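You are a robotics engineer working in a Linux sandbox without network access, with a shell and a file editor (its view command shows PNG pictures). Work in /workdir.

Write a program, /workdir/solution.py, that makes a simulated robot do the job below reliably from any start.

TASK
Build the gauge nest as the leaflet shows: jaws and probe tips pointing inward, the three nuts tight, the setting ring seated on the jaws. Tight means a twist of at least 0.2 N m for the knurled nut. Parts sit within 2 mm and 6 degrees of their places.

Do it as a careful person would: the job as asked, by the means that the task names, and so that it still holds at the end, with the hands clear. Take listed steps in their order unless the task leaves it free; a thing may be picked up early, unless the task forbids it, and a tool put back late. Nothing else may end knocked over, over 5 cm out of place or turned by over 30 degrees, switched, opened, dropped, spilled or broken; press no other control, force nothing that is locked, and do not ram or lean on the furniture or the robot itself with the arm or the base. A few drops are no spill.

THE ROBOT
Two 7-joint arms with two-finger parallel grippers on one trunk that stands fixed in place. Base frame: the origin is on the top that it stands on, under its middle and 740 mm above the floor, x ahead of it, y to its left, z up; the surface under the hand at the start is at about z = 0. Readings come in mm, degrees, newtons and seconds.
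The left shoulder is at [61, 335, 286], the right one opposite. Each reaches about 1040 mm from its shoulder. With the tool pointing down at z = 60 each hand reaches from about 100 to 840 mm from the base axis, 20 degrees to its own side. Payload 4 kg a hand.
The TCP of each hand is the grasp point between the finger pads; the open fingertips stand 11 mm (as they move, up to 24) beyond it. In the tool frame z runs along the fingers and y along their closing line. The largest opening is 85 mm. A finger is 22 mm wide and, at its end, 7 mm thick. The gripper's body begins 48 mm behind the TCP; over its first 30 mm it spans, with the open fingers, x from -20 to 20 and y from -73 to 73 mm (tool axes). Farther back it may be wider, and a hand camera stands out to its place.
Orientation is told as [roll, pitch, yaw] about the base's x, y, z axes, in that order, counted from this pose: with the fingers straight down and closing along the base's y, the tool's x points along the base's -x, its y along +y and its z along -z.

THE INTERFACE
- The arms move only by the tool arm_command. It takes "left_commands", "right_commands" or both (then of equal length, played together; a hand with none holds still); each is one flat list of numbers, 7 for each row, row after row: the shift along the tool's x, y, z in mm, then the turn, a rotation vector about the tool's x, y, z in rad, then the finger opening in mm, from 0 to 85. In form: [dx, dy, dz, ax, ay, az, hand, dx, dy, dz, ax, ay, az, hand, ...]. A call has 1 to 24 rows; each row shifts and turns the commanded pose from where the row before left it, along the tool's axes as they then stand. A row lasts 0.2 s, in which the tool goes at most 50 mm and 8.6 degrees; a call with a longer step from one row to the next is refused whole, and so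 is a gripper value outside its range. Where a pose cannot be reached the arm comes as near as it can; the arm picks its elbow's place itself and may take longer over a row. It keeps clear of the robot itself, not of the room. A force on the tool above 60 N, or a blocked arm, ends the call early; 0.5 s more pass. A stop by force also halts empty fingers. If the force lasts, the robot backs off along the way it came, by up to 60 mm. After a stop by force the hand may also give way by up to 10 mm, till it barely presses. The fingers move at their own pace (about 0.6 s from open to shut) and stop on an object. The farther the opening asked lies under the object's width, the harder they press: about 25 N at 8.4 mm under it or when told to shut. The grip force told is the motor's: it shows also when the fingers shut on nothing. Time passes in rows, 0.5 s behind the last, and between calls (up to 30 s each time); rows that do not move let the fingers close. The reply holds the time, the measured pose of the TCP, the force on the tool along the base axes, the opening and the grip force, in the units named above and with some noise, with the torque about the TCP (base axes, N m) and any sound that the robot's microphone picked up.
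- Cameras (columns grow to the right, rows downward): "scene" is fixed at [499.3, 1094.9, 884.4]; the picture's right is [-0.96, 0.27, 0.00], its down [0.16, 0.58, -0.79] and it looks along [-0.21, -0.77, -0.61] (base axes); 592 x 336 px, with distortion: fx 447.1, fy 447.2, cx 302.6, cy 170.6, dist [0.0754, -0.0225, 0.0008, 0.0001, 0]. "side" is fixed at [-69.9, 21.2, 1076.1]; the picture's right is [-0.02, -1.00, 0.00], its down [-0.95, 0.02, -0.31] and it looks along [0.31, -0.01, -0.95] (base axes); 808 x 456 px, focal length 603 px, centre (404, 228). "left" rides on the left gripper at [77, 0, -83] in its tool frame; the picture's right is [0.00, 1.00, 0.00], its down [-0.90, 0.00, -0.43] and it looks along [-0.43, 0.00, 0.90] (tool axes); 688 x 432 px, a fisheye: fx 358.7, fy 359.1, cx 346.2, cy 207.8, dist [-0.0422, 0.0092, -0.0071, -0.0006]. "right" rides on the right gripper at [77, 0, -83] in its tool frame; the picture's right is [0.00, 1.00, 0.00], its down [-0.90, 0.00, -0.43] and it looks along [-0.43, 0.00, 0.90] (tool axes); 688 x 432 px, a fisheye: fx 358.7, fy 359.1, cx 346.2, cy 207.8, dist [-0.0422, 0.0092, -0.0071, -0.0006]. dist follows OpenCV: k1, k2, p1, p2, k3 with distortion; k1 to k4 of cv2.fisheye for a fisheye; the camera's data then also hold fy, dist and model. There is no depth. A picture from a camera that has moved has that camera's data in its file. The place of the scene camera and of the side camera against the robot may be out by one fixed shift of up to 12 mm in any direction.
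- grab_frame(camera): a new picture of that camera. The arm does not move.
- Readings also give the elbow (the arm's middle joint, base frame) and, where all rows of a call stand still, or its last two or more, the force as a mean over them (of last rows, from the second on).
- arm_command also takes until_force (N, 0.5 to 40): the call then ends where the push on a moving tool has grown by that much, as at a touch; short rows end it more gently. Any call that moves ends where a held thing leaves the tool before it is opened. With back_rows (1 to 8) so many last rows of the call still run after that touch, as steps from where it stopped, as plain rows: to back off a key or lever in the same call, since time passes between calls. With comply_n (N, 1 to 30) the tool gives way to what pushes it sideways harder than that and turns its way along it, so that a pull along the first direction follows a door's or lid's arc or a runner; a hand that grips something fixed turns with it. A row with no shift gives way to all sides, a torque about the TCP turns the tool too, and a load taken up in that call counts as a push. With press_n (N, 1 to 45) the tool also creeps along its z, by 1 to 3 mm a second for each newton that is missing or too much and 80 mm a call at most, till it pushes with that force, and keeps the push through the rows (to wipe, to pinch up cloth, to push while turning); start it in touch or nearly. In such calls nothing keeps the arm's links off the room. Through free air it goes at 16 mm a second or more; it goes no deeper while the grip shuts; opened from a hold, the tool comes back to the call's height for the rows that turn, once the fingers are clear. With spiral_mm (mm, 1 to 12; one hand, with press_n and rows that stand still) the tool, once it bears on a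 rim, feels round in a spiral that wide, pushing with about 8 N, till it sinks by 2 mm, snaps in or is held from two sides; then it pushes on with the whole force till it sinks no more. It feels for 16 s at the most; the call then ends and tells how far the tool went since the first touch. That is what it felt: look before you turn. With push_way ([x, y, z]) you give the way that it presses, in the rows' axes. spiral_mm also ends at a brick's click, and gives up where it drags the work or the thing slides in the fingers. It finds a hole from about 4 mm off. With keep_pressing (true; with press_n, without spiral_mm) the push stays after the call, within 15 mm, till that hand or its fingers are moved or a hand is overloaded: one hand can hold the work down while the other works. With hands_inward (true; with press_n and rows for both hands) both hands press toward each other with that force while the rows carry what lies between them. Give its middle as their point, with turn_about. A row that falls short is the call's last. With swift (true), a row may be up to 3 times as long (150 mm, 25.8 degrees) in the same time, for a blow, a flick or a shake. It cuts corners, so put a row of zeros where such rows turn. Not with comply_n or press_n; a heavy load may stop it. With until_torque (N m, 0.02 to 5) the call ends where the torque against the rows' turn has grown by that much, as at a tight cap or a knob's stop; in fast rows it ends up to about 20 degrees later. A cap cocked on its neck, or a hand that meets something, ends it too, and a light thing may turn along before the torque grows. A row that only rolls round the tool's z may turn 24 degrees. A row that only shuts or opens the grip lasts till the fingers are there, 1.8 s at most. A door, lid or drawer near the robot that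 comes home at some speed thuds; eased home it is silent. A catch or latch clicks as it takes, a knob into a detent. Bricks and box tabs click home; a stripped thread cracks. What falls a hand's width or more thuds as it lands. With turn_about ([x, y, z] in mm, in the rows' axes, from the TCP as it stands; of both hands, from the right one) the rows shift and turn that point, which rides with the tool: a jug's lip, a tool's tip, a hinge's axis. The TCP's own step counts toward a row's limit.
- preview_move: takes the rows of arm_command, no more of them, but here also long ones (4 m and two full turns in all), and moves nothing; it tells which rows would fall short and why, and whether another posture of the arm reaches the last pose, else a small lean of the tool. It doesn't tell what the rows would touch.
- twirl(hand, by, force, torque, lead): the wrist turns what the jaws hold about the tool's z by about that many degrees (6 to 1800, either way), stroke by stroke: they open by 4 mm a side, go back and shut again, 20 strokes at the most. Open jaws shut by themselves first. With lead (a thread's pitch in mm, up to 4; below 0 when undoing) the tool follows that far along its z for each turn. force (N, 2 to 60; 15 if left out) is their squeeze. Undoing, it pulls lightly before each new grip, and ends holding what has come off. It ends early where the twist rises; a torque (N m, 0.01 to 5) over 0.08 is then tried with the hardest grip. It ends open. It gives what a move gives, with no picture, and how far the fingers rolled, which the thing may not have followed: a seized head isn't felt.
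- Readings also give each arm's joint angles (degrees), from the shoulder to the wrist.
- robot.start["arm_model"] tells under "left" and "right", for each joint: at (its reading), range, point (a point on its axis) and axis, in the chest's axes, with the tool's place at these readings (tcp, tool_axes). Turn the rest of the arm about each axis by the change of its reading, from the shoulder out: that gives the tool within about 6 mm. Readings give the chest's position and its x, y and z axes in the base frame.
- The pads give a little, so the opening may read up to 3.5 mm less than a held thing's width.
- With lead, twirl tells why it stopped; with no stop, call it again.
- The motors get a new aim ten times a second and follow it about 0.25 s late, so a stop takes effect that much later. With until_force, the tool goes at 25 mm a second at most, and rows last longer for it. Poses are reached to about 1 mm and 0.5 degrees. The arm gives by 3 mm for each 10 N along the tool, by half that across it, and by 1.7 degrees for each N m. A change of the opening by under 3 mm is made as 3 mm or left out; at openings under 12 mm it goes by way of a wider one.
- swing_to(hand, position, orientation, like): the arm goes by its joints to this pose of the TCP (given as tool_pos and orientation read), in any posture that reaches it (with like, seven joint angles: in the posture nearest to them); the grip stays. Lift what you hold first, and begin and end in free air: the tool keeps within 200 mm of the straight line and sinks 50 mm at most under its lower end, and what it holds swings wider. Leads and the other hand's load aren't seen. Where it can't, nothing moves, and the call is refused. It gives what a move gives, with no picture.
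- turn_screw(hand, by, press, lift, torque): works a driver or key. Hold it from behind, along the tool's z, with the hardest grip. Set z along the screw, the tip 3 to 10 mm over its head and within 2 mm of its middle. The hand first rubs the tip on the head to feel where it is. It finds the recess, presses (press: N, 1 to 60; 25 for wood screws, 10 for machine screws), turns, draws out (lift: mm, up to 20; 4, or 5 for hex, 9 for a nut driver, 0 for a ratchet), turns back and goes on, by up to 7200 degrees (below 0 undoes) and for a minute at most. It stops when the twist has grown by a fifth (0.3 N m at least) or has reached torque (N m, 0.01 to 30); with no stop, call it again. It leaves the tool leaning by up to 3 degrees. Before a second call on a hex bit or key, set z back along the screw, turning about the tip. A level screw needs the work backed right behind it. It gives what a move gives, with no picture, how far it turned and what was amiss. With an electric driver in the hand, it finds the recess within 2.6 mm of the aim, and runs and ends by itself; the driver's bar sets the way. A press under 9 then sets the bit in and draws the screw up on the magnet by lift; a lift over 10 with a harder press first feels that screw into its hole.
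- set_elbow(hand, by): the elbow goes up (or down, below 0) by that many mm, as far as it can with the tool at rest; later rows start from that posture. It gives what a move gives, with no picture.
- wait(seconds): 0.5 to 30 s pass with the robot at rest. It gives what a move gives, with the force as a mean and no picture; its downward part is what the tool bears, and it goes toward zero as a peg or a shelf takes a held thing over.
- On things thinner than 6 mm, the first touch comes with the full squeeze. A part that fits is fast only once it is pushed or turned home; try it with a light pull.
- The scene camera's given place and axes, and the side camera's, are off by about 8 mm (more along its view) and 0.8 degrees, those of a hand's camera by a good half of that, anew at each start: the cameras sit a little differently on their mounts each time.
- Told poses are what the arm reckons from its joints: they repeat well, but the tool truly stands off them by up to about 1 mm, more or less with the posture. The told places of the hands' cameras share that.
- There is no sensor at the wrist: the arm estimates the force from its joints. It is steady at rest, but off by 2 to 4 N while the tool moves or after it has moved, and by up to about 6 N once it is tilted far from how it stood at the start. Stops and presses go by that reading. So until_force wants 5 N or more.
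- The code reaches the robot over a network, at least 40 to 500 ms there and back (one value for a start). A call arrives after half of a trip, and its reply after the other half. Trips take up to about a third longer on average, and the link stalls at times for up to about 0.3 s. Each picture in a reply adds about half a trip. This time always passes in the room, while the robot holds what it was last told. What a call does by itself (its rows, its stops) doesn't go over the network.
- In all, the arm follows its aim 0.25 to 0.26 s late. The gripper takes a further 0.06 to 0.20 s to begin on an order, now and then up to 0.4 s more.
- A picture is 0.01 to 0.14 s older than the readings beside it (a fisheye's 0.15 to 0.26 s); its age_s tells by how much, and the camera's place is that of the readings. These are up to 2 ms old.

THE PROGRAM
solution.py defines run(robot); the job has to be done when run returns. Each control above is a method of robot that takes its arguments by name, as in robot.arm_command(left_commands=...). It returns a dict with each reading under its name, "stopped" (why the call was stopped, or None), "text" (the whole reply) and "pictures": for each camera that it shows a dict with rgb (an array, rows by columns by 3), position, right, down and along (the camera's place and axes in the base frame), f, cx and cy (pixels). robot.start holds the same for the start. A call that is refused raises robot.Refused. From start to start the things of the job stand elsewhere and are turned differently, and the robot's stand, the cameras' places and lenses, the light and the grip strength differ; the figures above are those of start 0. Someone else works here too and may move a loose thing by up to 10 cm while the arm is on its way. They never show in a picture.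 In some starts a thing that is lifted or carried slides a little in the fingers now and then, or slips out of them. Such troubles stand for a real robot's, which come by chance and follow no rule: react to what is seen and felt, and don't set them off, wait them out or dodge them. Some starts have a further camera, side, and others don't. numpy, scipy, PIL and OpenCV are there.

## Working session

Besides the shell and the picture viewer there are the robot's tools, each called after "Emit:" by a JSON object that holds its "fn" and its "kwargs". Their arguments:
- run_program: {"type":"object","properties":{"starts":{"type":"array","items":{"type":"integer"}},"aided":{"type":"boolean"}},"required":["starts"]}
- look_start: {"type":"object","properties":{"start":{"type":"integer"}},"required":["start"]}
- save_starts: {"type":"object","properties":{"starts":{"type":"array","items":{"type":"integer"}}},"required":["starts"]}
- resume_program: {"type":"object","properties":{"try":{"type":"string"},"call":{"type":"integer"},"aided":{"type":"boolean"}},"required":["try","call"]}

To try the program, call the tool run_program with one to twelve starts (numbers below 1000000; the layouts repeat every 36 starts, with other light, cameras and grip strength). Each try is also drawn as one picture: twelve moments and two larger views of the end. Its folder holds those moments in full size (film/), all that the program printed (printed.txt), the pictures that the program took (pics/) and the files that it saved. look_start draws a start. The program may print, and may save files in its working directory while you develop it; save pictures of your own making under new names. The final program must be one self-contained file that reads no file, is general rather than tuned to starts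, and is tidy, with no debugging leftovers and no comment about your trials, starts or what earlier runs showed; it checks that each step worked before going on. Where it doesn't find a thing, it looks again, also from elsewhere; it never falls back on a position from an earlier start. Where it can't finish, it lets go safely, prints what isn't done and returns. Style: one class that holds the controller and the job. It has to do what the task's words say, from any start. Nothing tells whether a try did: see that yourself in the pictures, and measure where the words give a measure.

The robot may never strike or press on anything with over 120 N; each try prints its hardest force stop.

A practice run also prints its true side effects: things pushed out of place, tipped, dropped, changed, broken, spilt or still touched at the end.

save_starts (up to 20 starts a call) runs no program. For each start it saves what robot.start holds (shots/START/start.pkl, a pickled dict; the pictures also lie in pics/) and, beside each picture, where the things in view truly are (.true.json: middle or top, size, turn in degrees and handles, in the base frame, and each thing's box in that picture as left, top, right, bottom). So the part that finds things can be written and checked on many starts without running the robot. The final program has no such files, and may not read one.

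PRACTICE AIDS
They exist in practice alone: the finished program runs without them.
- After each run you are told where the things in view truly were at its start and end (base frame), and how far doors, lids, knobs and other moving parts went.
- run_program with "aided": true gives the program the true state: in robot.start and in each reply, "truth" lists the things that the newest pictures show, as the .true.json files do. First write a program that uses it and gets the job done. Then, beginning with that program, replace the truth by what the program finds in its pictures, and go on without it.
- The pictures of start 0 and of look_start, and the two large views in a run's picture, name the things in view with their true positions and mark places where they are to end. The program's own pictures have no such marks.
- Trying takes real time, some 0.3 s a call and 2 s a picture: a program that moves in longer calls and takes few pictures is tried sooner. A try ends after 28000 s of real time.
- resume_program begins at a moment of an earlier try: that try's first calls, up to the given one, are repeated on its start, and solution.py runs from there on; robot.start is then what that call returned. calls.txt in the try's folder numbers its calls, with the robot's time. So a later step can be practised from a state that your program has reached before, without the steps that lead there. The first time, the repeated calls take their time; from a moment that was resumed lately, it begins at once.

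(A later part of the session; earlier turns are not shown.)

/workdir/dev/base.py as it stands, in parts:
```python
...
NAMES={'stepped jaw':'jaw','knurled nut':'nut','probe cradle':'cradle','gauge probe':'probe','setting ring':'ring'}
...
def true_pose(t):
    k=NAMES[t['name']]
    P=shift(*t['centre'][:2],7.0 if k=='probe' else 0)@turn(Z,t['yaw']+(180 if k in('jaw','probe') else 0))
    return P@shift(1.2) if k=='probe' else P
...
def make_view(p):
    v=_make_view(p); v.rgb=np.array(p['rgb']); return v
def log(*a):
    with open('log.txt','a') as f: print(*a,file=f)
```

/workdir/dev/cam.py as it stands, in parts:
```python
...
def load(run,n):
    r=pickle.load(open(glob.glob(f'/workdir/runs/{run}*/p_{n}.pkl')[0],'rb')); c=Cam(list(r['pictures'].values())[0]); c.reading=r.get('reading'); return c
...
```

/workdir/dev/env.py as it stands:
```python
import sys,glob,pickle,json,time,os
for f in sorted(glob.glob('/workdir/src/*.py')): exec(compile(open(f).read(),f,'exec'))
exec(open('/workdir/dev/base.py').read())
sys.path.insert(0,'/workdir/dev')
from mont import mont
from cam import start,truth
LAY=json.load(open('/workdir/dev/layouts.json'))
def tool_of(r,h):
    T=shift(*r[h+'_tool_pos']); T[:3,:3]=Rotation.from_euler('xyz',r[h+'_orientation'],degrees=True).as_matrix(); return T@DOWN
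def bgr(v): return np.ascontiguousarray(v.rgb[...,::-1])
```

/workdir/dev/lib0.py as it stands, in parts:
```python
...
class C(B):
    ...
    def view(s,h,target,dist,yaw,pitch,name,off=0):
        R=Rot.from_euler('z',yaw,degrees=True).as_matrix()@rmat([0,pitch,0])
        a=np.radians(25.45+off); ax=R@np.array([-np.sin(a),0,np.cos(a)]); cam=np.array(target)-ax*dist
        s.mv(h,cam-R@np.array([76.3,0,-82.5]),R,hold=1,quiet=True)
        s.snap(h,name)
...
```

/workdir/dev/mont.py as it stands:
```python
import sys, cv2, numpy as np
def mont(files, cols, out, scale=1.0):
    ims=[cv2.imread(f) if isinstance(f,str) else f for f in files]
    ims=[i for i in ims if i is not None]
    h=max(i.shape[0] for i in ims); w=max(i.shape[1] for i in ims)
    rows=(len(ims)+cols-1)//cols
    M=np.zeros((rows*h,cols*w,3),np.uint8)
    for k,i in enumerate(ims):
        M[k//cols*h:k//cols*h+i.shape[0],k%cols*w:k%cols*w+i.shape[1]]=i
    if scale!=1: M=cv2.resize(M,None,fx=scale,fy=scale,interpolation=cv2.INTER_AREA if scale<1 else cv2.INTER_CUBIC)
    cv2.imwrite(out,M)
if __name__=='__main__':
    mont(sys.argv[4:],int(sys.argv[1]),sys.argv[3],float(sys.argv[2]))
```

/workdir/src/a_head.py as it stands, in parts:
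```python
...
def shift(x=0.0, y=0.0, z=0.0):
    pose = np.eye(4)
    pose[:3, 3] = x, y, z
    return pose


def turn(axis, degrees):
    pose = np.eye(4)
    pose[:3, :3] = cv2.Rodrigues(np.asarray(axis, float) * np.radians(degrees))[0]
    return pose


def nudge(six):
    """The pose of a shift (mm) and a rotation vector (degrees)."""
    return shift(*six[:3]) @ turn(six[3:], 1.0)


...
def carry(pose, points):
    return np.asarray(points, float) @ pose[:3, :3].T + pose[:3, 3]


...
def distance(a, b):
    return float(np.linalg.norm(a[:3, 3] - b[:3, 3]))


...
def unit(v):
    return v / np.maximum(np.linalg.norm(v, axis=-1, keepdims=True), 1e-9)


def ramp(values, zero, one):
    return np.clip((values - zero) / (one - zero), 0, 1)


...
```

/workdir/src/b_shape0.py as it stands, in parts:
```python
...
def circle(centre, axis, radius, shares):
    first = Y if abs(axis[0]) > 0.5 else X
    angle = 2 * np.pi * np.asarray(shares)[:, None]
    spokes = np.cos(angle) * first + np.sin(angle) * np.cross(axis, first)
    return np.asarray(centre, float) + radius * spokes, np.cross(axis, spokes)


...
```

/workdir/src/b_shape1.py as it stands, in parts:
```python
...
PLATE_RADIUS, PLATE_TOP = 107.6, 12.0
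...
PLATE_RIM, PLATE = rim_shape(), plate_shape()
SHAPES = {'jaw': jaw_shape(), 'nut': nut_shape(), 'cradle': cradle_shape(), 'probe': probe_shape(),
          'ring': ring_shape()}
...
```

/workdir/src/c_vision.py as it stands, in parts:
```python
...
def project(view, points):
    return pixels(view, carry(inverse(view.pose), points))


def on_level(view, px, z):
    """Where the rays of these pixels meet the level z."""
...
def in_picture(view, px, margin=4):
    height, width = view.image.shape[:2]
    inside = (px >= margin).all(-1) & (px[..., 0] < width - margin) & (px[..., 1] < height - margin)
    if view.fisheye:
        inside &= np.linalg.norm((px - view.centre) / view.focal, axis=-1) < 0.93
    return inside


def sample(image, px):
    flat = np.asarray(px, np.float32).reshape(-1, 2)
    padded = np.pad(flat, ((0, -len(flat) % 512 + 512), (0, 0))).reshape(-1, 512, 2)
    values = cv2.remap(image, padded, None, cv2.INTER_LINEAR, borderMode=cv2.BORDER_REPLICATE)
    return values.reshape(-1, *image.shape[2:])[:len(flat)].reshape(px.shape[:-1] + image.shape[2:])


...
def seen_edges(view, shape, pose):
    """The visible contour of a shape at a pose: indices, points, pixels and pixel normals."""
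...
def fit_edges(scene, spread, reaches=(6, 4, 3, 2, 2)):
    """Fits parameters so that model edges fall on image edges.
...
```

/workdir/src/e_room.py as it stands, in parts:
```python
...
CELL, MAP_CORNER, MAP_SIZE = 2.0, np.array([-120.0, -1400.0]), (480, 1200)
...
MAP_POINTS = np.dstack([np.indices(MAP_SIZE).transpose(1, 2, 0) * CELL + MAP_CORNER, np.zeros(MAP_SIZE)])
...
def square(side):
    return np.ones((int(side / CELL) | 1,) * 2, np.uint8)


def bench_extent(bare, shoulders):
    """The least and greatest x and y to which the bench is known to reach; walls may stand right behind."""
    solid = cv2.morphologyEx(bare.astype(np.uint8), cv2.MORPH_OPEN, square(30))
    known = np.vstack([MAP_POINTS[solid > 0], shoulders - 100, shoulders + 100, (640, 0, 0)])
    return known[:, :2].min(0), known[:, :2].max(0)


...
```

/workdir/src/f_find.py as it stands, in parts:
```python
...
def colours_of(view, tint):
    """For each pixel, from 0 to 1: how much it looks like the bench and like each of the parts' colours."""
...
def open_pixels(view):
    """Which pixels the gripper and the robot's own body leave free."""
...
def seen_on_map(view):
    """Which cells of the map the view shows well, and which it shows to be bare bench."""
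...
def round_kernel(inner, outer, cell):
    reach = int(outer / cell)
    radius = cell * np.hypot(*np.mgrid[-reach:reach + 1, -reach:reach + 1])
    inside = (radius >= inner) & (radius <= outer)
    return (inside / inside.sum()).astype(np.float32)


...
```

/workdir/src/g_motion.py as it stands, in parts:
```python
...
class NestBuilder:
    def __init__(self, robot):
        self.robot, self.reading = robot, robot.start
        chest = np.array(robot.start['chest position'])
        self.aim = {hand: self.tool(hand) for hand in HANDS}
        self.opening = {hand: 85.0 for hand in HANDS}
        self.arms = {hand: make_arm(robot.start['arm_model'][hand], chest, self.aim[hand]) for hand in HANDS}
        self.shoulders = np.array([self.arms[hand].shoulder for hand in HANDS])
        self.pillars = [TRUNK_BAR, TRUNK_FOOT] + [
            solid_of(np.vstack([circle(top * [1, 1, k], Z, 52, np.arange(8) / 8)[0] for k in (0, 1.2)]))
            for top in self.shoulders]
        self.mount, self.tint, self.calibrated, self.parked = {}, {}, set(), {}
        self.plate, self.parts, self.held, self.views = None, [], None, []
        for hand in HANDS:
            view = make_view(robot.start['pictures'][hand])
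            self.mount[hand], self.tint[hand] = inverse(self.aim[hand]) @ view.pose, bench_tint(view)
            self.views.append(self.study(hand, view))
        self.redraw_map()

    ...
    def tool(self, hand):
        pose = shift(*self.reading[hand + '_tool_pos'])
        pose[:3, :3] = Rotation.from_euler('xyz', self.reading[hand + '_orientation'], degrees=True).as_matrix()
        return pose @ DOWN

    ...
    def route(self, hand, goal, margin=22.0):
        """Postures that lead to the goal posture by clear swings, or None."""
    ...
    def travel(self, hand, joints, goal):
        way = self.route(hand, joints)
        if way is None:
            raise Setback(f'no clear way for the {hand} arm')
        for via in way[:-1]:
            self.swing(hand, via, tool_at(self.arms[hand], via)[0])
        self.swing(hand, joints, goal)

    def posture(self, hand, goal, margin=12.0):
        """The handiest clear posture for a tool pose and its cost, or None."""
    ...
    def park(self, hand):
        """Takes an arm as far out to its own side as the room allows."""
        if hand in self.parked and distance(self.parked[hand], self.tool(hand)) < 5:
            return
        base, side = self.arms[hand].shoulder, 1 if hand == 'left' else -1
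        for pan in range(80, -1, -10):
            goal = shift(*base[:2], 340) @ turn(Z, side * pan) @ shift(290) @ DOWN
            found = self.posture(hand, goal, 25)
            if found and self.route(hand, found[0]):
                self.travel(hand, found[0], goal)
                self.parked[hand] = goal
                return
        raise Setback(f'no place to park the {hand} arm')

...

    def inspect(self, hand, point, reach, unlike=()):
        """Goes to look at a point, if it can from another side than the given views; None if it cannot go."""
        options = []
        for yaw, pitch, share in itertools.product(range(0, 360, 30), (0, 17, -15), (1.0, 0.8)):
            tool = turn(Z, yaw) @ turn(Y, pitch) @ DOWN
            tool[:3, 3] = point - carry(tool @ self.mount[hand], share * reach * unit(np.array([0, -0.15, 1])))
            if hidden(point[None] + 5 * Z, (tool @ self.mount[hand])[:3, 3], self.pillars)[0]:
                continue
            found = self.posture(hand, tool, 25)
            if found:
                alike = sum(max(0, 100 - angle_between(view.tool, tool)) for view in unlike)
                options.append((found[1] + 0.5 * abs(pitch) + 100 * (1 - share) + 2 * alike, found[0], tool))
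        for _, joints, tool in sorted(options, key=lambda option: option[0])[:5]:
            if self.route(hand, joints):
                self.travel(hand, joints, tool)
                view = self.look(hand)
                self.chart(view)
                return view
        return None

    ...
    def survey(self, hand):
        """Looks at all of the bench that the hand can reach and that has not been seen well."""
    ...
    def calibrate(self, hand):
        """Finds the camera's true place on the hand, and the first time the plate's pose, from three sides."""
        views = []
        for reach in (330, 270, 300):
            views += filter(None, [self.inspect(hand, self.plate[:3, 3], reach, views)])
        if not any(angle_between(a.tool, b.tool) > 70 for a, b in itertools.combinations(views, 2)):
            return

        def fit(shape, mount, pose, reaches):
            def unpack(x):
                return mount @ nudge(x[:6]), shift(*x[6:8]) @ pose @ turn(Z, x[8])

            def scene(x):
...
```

```bash
cd /workdir; cat >> src/f_find.py <<'E'
# ---------------------------------------------------------------- finding parts

# For each kind: its colour, the place on it that this colour marks, the radii between which the colour
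# shows and those between which it does not, its axis if it is round, and the ways it can lie.
KINDS = {
    'jaw': Record(count=3, colour='grey', mark=(0, 0, 9), inner=(0, 11), outer=(33, 43), axis=None,
                  rests=[np.eye(4), turn(X, 90), turn(X, -90), turn(Y, -18) @ turn(X, 180), turn(Y, 90), turn(Y, -90)]),
    'nut': Record(count=3, colour='brass', mark=(0, 0, 7), inner=(0, 11), outer=(21, 29), axis=Z,
                  rests=[np.eye(4), turn(X, 180), turn(X, 90)]),
    'cradle': Record(count=3, colour='blue', mark=(0, 0, 14), inner=(0, 14), outer=(42, 52), axis=None,
                     rests=[np.eye(4), turn(X, 90), turn(X, 180), turn(Y, 90)]),
    'probe': Record(count=3, colour='green', mark=(-31, 0, 0), inner=(0, 4), outer=(11, 16), axis=X,
                    rests=[np.eye(4)]),
    'ring': Record(count=1, colour='grey', mark=(0, 0, 13), inner=(31, 41), outer=(54, 64), axis=Z,
                   rests=[np.eye(4)])}


def lowest(kind, pose):
    return carry(pose, np.vstack(SHAPES[kind].corners))[:, 2].min()


def middle_of(kind, pose):
    corners = np.vstack(SHAPES[kind].corners)
    return carry(pose, (corners.min(0) + corners.max(0)) / 2)


def off_plate(plate, points):
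    """Distance from the plate's rim; below zero on the plate."""
    return np.linalg.norm(points[..., :2] - plate[:2, 3], axis=-1) - PLATE_RADIUS


def marks_in(view, kind, plate, region):
    """Pixels where a patch of this kind's colour and size stands out, the clearest first."""
    near = np.abs(MAP_POINTS[..., :2] - view.pose[:2, 3]).max(-1) < 1.3 * view.pose[2, 3]
    window = np.ix_(near.any(1), near.any(0))
    points, traits = MAP_POINTS[window], KINDS[kind]
    px = project(view, points)
    shown = in_picture(view, px) * sample(view.free, px)
    colour = sample(view.colours[traits.colour], px)
    if traits.colour == 'grey':
        light = np.clip(40 * np.log(sample(view.image, px).mean(-1) + 4), 0, 255).astype(np.uint8)
        unlike = ramp(np.abs(light - cv2.medianBlur(light, 35).astype(np.float32)), 4, 14)
        colour *= np.where(off_plate(plate, on_level(view, px, PLATE_TOP)) < 2, unlike, 1)

    def mean_between(radii):
        kernel = round_kernel(*radii, CELL)
        return cv2.filter2D(colour * shown, -1, kernel) / np.maximum(cv2.filter2D(shown, -1, kernel), 0.6)
    contrast = cv2.GaussianBlur(mean_between(traits.inner) - mean_between(traits.outer), (0, 0), 1.0)
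    peaks = (contrast == cv2.dilate(contrast, square(30))) & (contrast > 0.3) & (shown > 0.9) & region[window]
    return px[peaks][np.argsort(-contrast[peaks])]


def edge_maps(view):
    """For eight directions: how near each pixel lies to an image edge across that direction."""
    if not hasattr(view, 'edges'):
        gx, gy = (cv2.Sobel(view.image, -1, *order, scale=0.125) for order in ((1, 0), (0, 1)))
        gain = 80 / (12 + cv2.blur(view.image.mean(2), (5, 5)))
        slopes = [gain * np.linalg.norm(gx * float(np.cos(a)) + gy * float(np.sin(a)), axis=2)
                  for a in np.arange(8) * np.pi / 8]
        slack = np.ones((max(int(2.2 * view.focal[0] / view.pose[2, 3]) | 1, 1),) * 2)
        view.edges = np.array([cv2.blur(cv2.dilate(ramp(slopes[k] - 0.7 * slopes[k - 4], 1.5, 9), slack), (3, 3))
                               for k in range(8)], np.float16)
    return view.edges


def inner_points(shape):
    return np.vstack([c.mean(0) + 0.6 * (c[::max(len(c) // 8, 1)] - c.mean(0)) for c in shape.corners])


def guesses_at(view, kind, px, level, rests):
    """Poses of a part that lies at this level with its mark near this pixel, each with a rough score."""
    shape, traits, maps, found = SHAPES[kind], KINDS[kind], edge_maps(view), []
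    limit = np.array(maps.shape[:0:-1]) - 1
    scale = view.focal[0] / np.linalg.norm(on_level(view, px, level) - view.pose[:3, 3])
    steps = np.unique(np.round(np.linspace(-1, 1, 21) * scale * (4 if kind == 'probe' else 13)).astype(int))
    slides, inner = np.array(list(itertools.product(steps, steps))), inner_points(shape)
    for rest in rests:
        upright = traits.axis is not None and abs(carry(rest, traits.axis)[2]) > 0.9
        for yaw in [0] if upright else range(0, 360, 6 if kind == 'probe' else 10):
            pose = shift(z=level - lowest(kind, rest)) @ turn(Z, yaw) @ rest
            mark = carry(pose, traits.mark)
            edges = seen_edges(view, shape, shift(*on_level(view, px, mark[2]) - mark) @ pose)
            if edges.share < 0.5:
                continue
            bins = np.round(np.arctan2(*edges.normals.T[::-1]) * 8 / np.pi).astype(int) % 8
            at = np.clip(np.round(edges.px).astype(int)[:, None] + slides, 0, limit)
            scores = maps[bins[:, None], at[..., 1], at[..., 0]].mean(0, np.float32)
            body = project(view, carry(pose, inner) + on_level(view, px, mark[2]) - mark)
            scores *= 1 - sample(view.colours['bench'], body[:, None] + slides).mean(0)
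            found.append((scores.max(), shift(*on_level(view, px + slides[scores.argmax()], mark[2]) - mark) @ pose))
    return sorted(found, key=lambda guess: -guess[0])


def fit_part(views, kind, pose, flat=True, reaches=(4, 3, 2, 2)):
    """Refines a part's pose, on its level or in all ways; gives it with a score from 0 to 1."""
    middle, shape = middle_of(kind, pose), SHAPES[kind]

    def placed(x):
        six = [x[0], x[1], 0, 0, 0, x[2]] if flat else x
        return shift(*middle) @ nudge(six) @ shift(*-middle) @ pose
    spread = (4, 4, 8) if flat else (4, 4, 4, 10, 10, 10)
    x, support = fit_edges(lambda x: [(view, shape, placed(x)) for view in views], spread, reaches)
    body = carry(placed(x), inner_points(shape))
    return placed(x), support * (1 - np.mean([sample(view.colours['bench'], project(view, body)) for view in views]))


def parts_in(view, kind, plate, region, fallen=False):
    """What looks like parts of this kind in a region of the map."""
    found, rests = [], KINDS[kind].rests[:None if fallen else 1]
    for px in marks_in(view, kind, plate, region)[:10]:
        off = off_plate(plate, on_level(view, px, PLATE_TOP))
        levels = [0.0] * int(off > -15) + [PLATE_TOP] * int(off < 15)
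        fits = [fit_part([view], kind, pose) for level in levels
                for score, pose in guesses_at(view, kind, px, level, rests)[:6 if fallen else 3] if score > 0.25]
        if fits:
            pose, score = max(fits, key=lambda fit: fit[1])
            found.append(Record(kind=kind, pose=pose, score=score, seat=None))
    return found


E
python3 - <<'E'
p='/workdir/src/g_motion.py'; s=open(p).read()
s=s.replace('''        if hand in self.parked and distance(self.parked[hand], self.tool(hand)) < 5:
            return
''','').replace('''            found = self.posture(hand, goal, 25)
            if found and self.route(hand, found[0]):
                self.travel(hand, found[0], goal)
                self.parked[hand] = goal
                return
''','''            if distance(goal, self.tool(hand)) < 5:
                return
            found = self.posture(hand, goal, 22)
            if found and self.route(hand, found[0]):
                return self.travel(hand, found[0], goal)
''').replace(", self.parked = {}, {}, set(), {}"," = {}, {}, set()")
s=s.replace("def inspect(self, hand, point, reach, unlike=()):","def inspect(self, hand, point, reach, unlike=(), aside=0.0):").replace("unit(np.array([0, -0.15, 1]))","unit(np.array([aside, -0.15, 1]))")
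s=s.replace('''        for reach in (330, 270, 300):
            views += filter(None, [self.inspect(hand, self.plate[:3, 3], reach, views)])''','''        for reach, aside in ((350, 0.4), (260, 0.0), (350, -0.4)):
            views += filter(None, [self.inspect(hand, self.plate[:3, 3], reach, views, aside)])''')
open(p,'w').write(s)
p='/workdir/src/e_room.py'; s=open(p).read()
s=s.replace("shoulders - 100, shoulders + 100","shoulders - 110, shoulders + 110")
open(p,'w').write(s)
E
cat >> dev/env.py <<'E'
def load_survey(path):
    D=pickle.load(open(glob.glob(f'/workdir/runs/{path}/survey.pkl')[0],'rb')); V=[]
    for d in D['views']:
        v=make_view(dict(rgb=d['rgb'],right=X,down=Y,along=Z,position=(0,0,0),f=d['focal'][0],fy=d['focal'][1],cx=d['centre'][0],cy=d['centre'][1],dist=d['dist'],model='fisheye'))
        v.hand,v.tool,v.screens=d['hand'],d['tool'],d['screens']; v.pose=v.tool@D['mount'][v.hand]
        v.colours,v.free=colours_of(v,D['tint'][v.hand]),open_pixels(v); V.append(v)
    D['views']=V; return Record(**D)
def true_parts(i): return [Record(kind=NAMES[t['name']],pose=true_pose(t),seat=None) for t in LAY[str(i%36)]['things'] if t['name'] in NAMES]
def draw(v,shape,pose,size=110,px=220,label=''):
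    e=seen_edges(v,shape,pose); c=np.round(project(v,pose[:3,3])) if not len(e.px) else np.round((e.px.min(0)+e.px.max(0))/2); s=px/size
    M=np.array([[s,0,-(c[0]-size/2)*s],[0,s,-(c[1]-size/2)*s]])
    im=cv2.warpAffine(bgr(v),M,(px,px),flags=cv2.INTER_CUBIC)
    for p in e.px@M[:,:2].T+M[:,2]: cv2.circle(im,(int(p[0]*16),int(p[1]*16)),10,(0,0,255),-1,cv2.LINE_AA,4)
    cv2.putText(im,label,(2,12),0,.42,(0,255,255)); return im
E
cat > dev/t9.py <<'E'
exec(open('/workdir/dev/env.py').read())
ims=[]
for run,i in (('011_start13',13),('011_start25',25),('011_start21',21)):
    S=load_survey(run); T=true_parts(i); t=time.time(); R={k:([],[]) for k in KINDS}; best={}
    bare=np.zeros(MAP_SIZE,bool)
    for v in S.views: bare|=seen_on_map(v)[1]
    region=(cv2.dilate(bare.astype(np.uint8),square(50))>0)|(off_plate(S.plate,MAP_POINTS)<0)
    for v in S.views:
        if v.hand not in S.calibrated: continue
        for k in KINDS:
            for p in parts_in(v,k,S.plate,region):
                d,n=min((distance(p.pose,q.pose),n) for n,q in enumerate(T) if q.kind==k)
                R[k][d>8].append(round(p.score,2))
                if d<=8: best[n]=max(best.get(n,0),p.score)
                elif p.score>0.42: ims.append(draw(v,SHAPES[k],p.pose,label=f'{i} {k} {p.score:.2f} d{d:.0f}'))
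    print(run,len(S.views),'views',round(time.time()-t),'s; best',[(T[n].kind[:2],round(best.get(n,0),2)) for n in range(13)])
    for k in KINDS: print('  ',k,'true',np.percentile(R[k][0],[0,10,50]),'false',sorted(R[k][1])[::-1][:8],len(R[k][1]))
print(len(ims)); mont(ims[:35],7,'v/m.png')
E
python3 dev/t9.py
```

```text
011_start13 18 views 37 s; best [('ja', np.float32(0.94)), ('cr', np.float32(0.79)), ('pr', np.float32(0.61)), ('ja', np.float32(0.93)), ('cr', np.float32(0.91)), ('pr', np.float32(0.5)), ('ja', np.float32(0.88)), ('cr', np.float32(0.82)), ('pr', np.float32(0.64)), ('ri', np.float32(0.59)), ('nu', np.float32(0.91)), ('nu', np.float32(0.92)), ('nu', np.float32(0.93))]
   jaw true [0.69 0.76 0.82] false [np.float32(0.83), np.float32(0.71), np.float32(0.61), np.float32(0.57), np.float32(0.54), np.float32(0.54), np.float32(0.54), np.float32(0.53)] 117
   nut true [0.71 0.73 0.88] false [np.float32(0.56), np.float32(0.52), np.float32(0.52), np.float32(0.51), np.float32(0.44), np.float32(0.43), np.float32(0.38), np.float32(0.36)] 18
   cradle true [0.67 0.72 0.78] false [np.float32(0.62), np.float32(0.52), np.float32(0.51), np.float32(0.43), np.float32(0.41), np.float32(0.4), np.float32(0.4), np.float32(0.39)] 21
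   probe true [0.35 0.36 0.5 ] false [np.float32(0.31)] 1
   ring true [0.46 0.48 0.53] false [np.float32(0.45), np.float32(0.45), np.float32(0.43), np.float32(0.4), np.float32(0.4), np.float32(0.4), np.float32(0.38), np.float32(0.37)] 33
011_start25 12 views 23 s; best [('ja', np.float32(0.86)), ('cr', np.float32(0.78)), ('pr', np.float32(0.48)), ('ja', np.float32(0.91)), ('cr', np.float32(0.9)), ('pr', np.float32(0.65)), ('ja', np.float32(0.92)), ('cr', np.float32(0.88)), ('pr', np.float32(0.36)), ('ri', np.float32(0.74)), ('nu', np.float32(0.87)), ('nu', np.float32(0.93)), ('nu', np.float32(0.89))]
   jaw true [0.73 0.74 0.85] false [np.float32(0.65), np.float32(0.63), np.float32(0.55), np.float32(0.55), np.float32(0.52), np.float32(0.51), np.float32(0.5), np.float32(0.49)] 80
   nut true [0.71 0.77 0.85] false [np.float32(0.69), np.float32(0.66), np.float32(0.6), np.float32(0.58), np.float32(0.55), np.float32(0.51), np.float32(0.45), np.float32(0.43)] 20
   cradle true [0.66 0.73 0.81] false [np.float32(0.51), np.float32(0.38), np.float32(0.35), np.float32(0.33), np.float32(0.32), np.float32(0.32), np.float32(0.31), np.float32(0.27)] 8
   probe true [0.36 0.37 0.46] false [np.float32(0.66), np.float32(0.58), np.float32(0.49), np.float32(0.48)] 4
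   ring true [0.54 0.56 0.64] false [np.float32(0.5), np.float32(0.49), np.float32(0.42), np.float32(0.4), np.float32(0.33), np.float32(0.31), np.float32(0.3), np.float32(0.3)] 19
011_start21 16 views 33 s; best [('ja', np.float32(0.94)), ('cr', np.float32(0.85)), ('pr', np.float32(0.66)), ('ja', np.float32(0.86)), ('cr', np.float32(0.8)), ('pr', np.float32(0.37)), ('ja', np.float32(0.93)), ('cr', np.float32(0.9)), ('pr', np.float32(0.51)), ('ri', np.float32(0.66)), ('nu', np.float32(0.93)), ('nu', np.float32(0.95)), ('nu', np.float32(0.87))]
   jaw true [0.57 0.74 0.86] false [np.float32(0.67), np.float32(0.65), np.float32(0.57), np.float32(0.57), np.float32(0.57), np.float32(0.54), np.float32(0.53), np.float32(0.53)] 105
   nut true [0.71 0.72 0.86] false [np.float32(0.71), np.float32(0.62), np.float32(0.55), np.float32(0.52), np.float32(0.47), np.float32(0.44), np.float32(0.42), np.float32(0.37)] 23
   cradle true [0.74 0.76 0.8 ] false [np.float32(0.46), np.float32(0.42), np.float32(0.41), np.float32(0.41), np.float32(0.37), np.float32(0.36), np.float32(0.36), np.float32(0.33)] 9
   probe true [0.35 0.36 0.45] false [] 0
   ring true [0.5  0.51 0.57] false [np.float32(0.62), np.float32(0.61), np.float32(0.45), np.float32(0.43), np.float32(0.39), np.float32(0.37), np.float32(0.35), np.float32(0.32)] 18
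119
```

View /workdir/v/m.png

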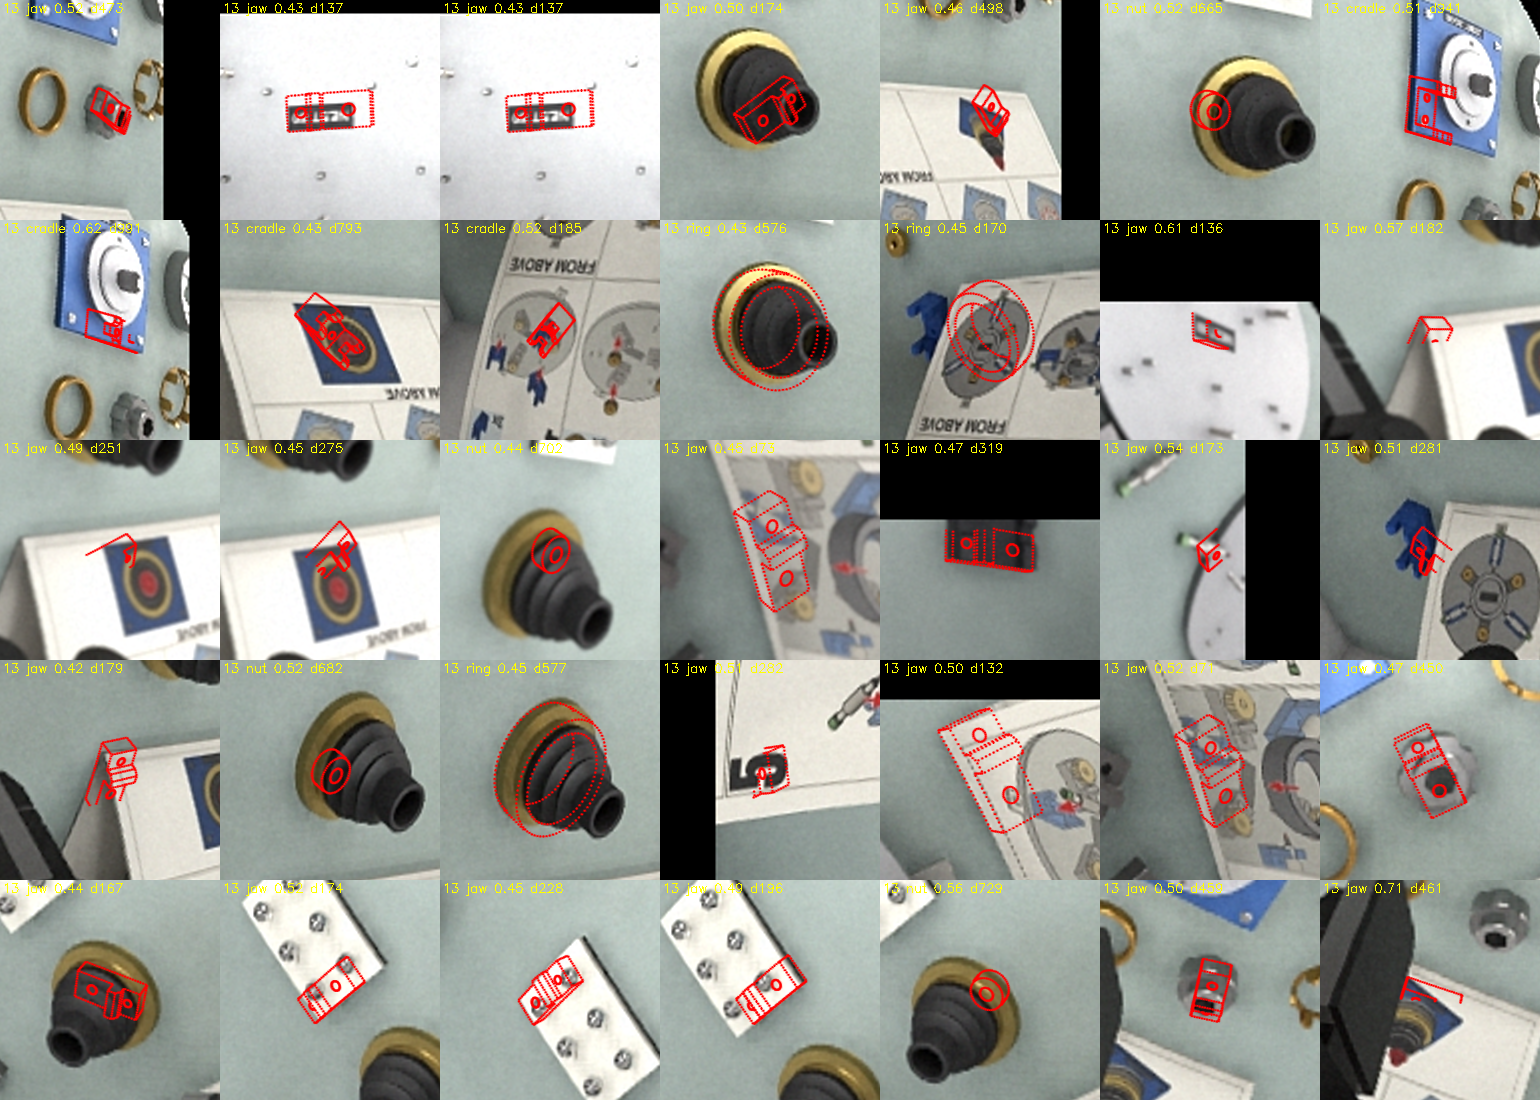

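```bash
cd /workdir; python3 - <<'E'
p='/workdir/src/f_find.py'; s=open(p).read()
a=s.index('def fit_part(')
s=s[:a]+'''def silhouette(view, shape, pose):
    mask = np.zeros(view.clipped.shape, np.uint8)
    for corners in shape.corners:
        px = np.clip(project(view, carry(pose, corners)), -2000, 2000)
        cv2.fillConvexPoly(mask, cv2.convexHull(np.round(16 * px).astype(np.int32)), 1, shift=4)
    return mask


def outline_score(view, kind, pose, plate):
    """How well a part's colour fills its silhouette, with the bench or the plate all around it."""
    body = silhouette(view, SHAPES[kind], pose)
    band = np.ones((2 * max(round(2.5 * view.focal[0] / distance(view.pose, pose)), 2) + 1,) * 2)
    near = cv2.dilate(body, band)
    around = (cv2.dilate(near, band) > near) & (view.free > 0.5)
    inside = (cv2.erode(body, np.ones((3, 3))) > 0) & (view.free > 0.5)
    if not inside.any() or not around.any():
        return 0.0
    colour = 1 - view.colours['bench'] if kind == 'probe' else view.colours[KINDS[kind].colour]
    ground = np.maximum(view.colours['bench'], silhouette(view, PLATE_RIM, plate))
    return float(ramp(np.maximum(colour, view.clipped)[inside].mean(), 0.4, 0.85) * ramp(ground[around].mean(), 0.45, 0.8))


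def fit_part(views, kind, pose, plate, flat=True, reaches=(4, 3, 2, 2)):
    """Refines a part's pose, on its level or in all ways; gives it with a score, which is 1 for a fair match."""
    middle, shape = middle_of(kind, pose), SHAPES[kind]

    def placed(x):
        six = [x[0], x[1], 0, 0, 0, x[2]] if flat else x
        return shift(*middle) @ nudge(six) @ shift(*-middle) @ pose
    spread = (4, 4, 8) if flat else (4, 4, 4, 10, 10, 10)
    x, support = fit_edges(lambda x: [(view, shape, placed(x)) for view in views], spread, reaches)
    outline = np.mean([outline_score(view, kind, placed(x), plate) for view in views])
    shown = max(seen_edges(view, shape, placed(x)).share for view in views)
    return placed(x), float(support * outline * ramp(shown, 0.3, 0.9)) / KINDS[kind].fair


def parts_in(view, kind, plate, region, fallen=False):
    """What looks like parts of this kind in a region of the map."""
    found, rests = [], KINDS[kind].rests[:None if fallen else 1]
    for px in marks_in(view, kind, plate, region)[:10]:
        off = off_plate(plate, on_level(view, px, PLATE_TOP))
        levels = [0.0] * int(off > -15) + [PLATE_TOP] * int(off < 15)
        fits = [fit_part([view], kind, pose, plate) for level in levels
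                for score, pose in guesses_at(view, kind, px, level, rests)[:6 if fallen else 3]
                if score > 0.25 and outline_score(view, kind, pose, plate) > 0]
        if fits:
            pose, score = max(fits, key=lambda fit: fit[1])
            found.append(Record(kind=kind, pose=pose, score=score, seat=None))
    return found


'''
s=s.replace("Record(count=3, colour='grey'","Record(count=3, fair=0.75, colour='grey'").replace("Record(count=3, colour='brass'","Record(count=3, fair=0.7, colour='brass'").replace("Record(count=3, colour='blue'","Record(count=3, fair=0.72, colour='blue'").replace("Record(count=3, colour='green'","Record(count=3, fair=0.5, colour='green'").replace("Record(count=1, colour='grey'","Record(count=1, fair=0.55, colour='grey'")
s=s.replace("""    for px in marks_in(view, kind, plate, region)[:10]:""","""    for px in marks_in(view, kind, plate, region)[:10]:""")
open(p,'w').write(s)
p='/workdir/dev/t9.py'; s=open(p).read()
s=s.replace("round(p.score,2))","round(float(p.score),2))").replace("round(best.get(n,0),2)","round(float(best.get(n,0)),2)").replace("p.score>0.42","p.score>0.55").replace("[(T[n].kind[:2],round(float(best.get(n,0)),2)) for n in range(13)]","' '.join('%s %.2f'%(T[n].kind[:2],best.get(n,0)) for n in range(13))")
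s=s.replace("region=(cv2.dilate(bare.astype(np.uint8),square(50))>0)|","region=(cv2.morphologyEx(bare.astype(np.uint8),cv2.MORPH_CLOSE,square(100))>0)|")
open(p,'w').write(s)
E
python3 dev/t9.py
```

```text
011_start13 18 views 31 s; best ja 1.22 cr 1.10 pr 1.28 ja 1.23 cr 1.26 pr 1.03 ja 1.18 cr 1.14 pr 1.42 ri 1.02 nu 1.30 nu 1.31 nu 1.33
   jaw true [0.06 0.53 1.09] false [0.65, 0.6, 0.58, 0.54, 0.54, 0.52, 0.51, 0.5] 75
   nut true [1.02 1.05 1.25] false [0.11, 0.07, 0.05, 0.0] 4
   cradle true [0.36 0.52 1.08] false [] 0
   probe true [0.6  0.78 1.02] false [0.15] 1
   ring true [0.58 0.7  0.92] false [0.59, 0.43, 0.2, 0.15, 0.14, 0.13, 0.13, 0.12] 17
011_start25 12 views 22 s; best ja 1.17 cr 1.08 pr 1.13 ja 1.25 cr 1.24 pr 1.17 ja 1.23 cr 1.20 pr 0.82 ri 1.43 nu 1.24 nu 1.32 nu 1.27
   jaw true [0.2  0.39 1.12] false [0.55, 0.53, 0.53, 0.53, 0.5, 0.48, 0.47, 0.46] 46
   nut true [1.01 1.11 1.21] false [0.75, 0.6, 0.02, 0.01, 0.0] 5
   cradle true [0.14 0.68 1.08] false [] 0
   probe true [0.82 0.85 1.06] false [0.34, 0.16, 0.11] 3
   ring true [0.29 0.4  0.86] false [0.84, 0.37, 0.19, 0.18, 0.17, 0.16, 0.04, 0.04] 12
011_start21 16 views 30 s; best ja 1.23 cr 1.18 pr 0.99 ja 1.15 cr 1.10 pr 0.76 ja 1.18 cr 1.24 pr 1.15 ri 0.95 nu 1.26 nu 1.35 nu 1.24
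   jaw true [0.02 0.31 1.07] false [0.62, 0.61, 0.57, 0.57, 0.53, 0.52, 0.5, 0.47] 70
   nut true [0.59 1.02 1.22] false [0.0, 0.0] 2
   cradle true [0.95 1.01 1.1 ] false [] 0
   probe true [0.57 0.76 0.94] false [] 0
   ring true [0.68 0.72 0.82] false [0.79, 0.38, 0.22, 0.21, 0.17, 0.12, 0.05, 0.04] 10
13
```

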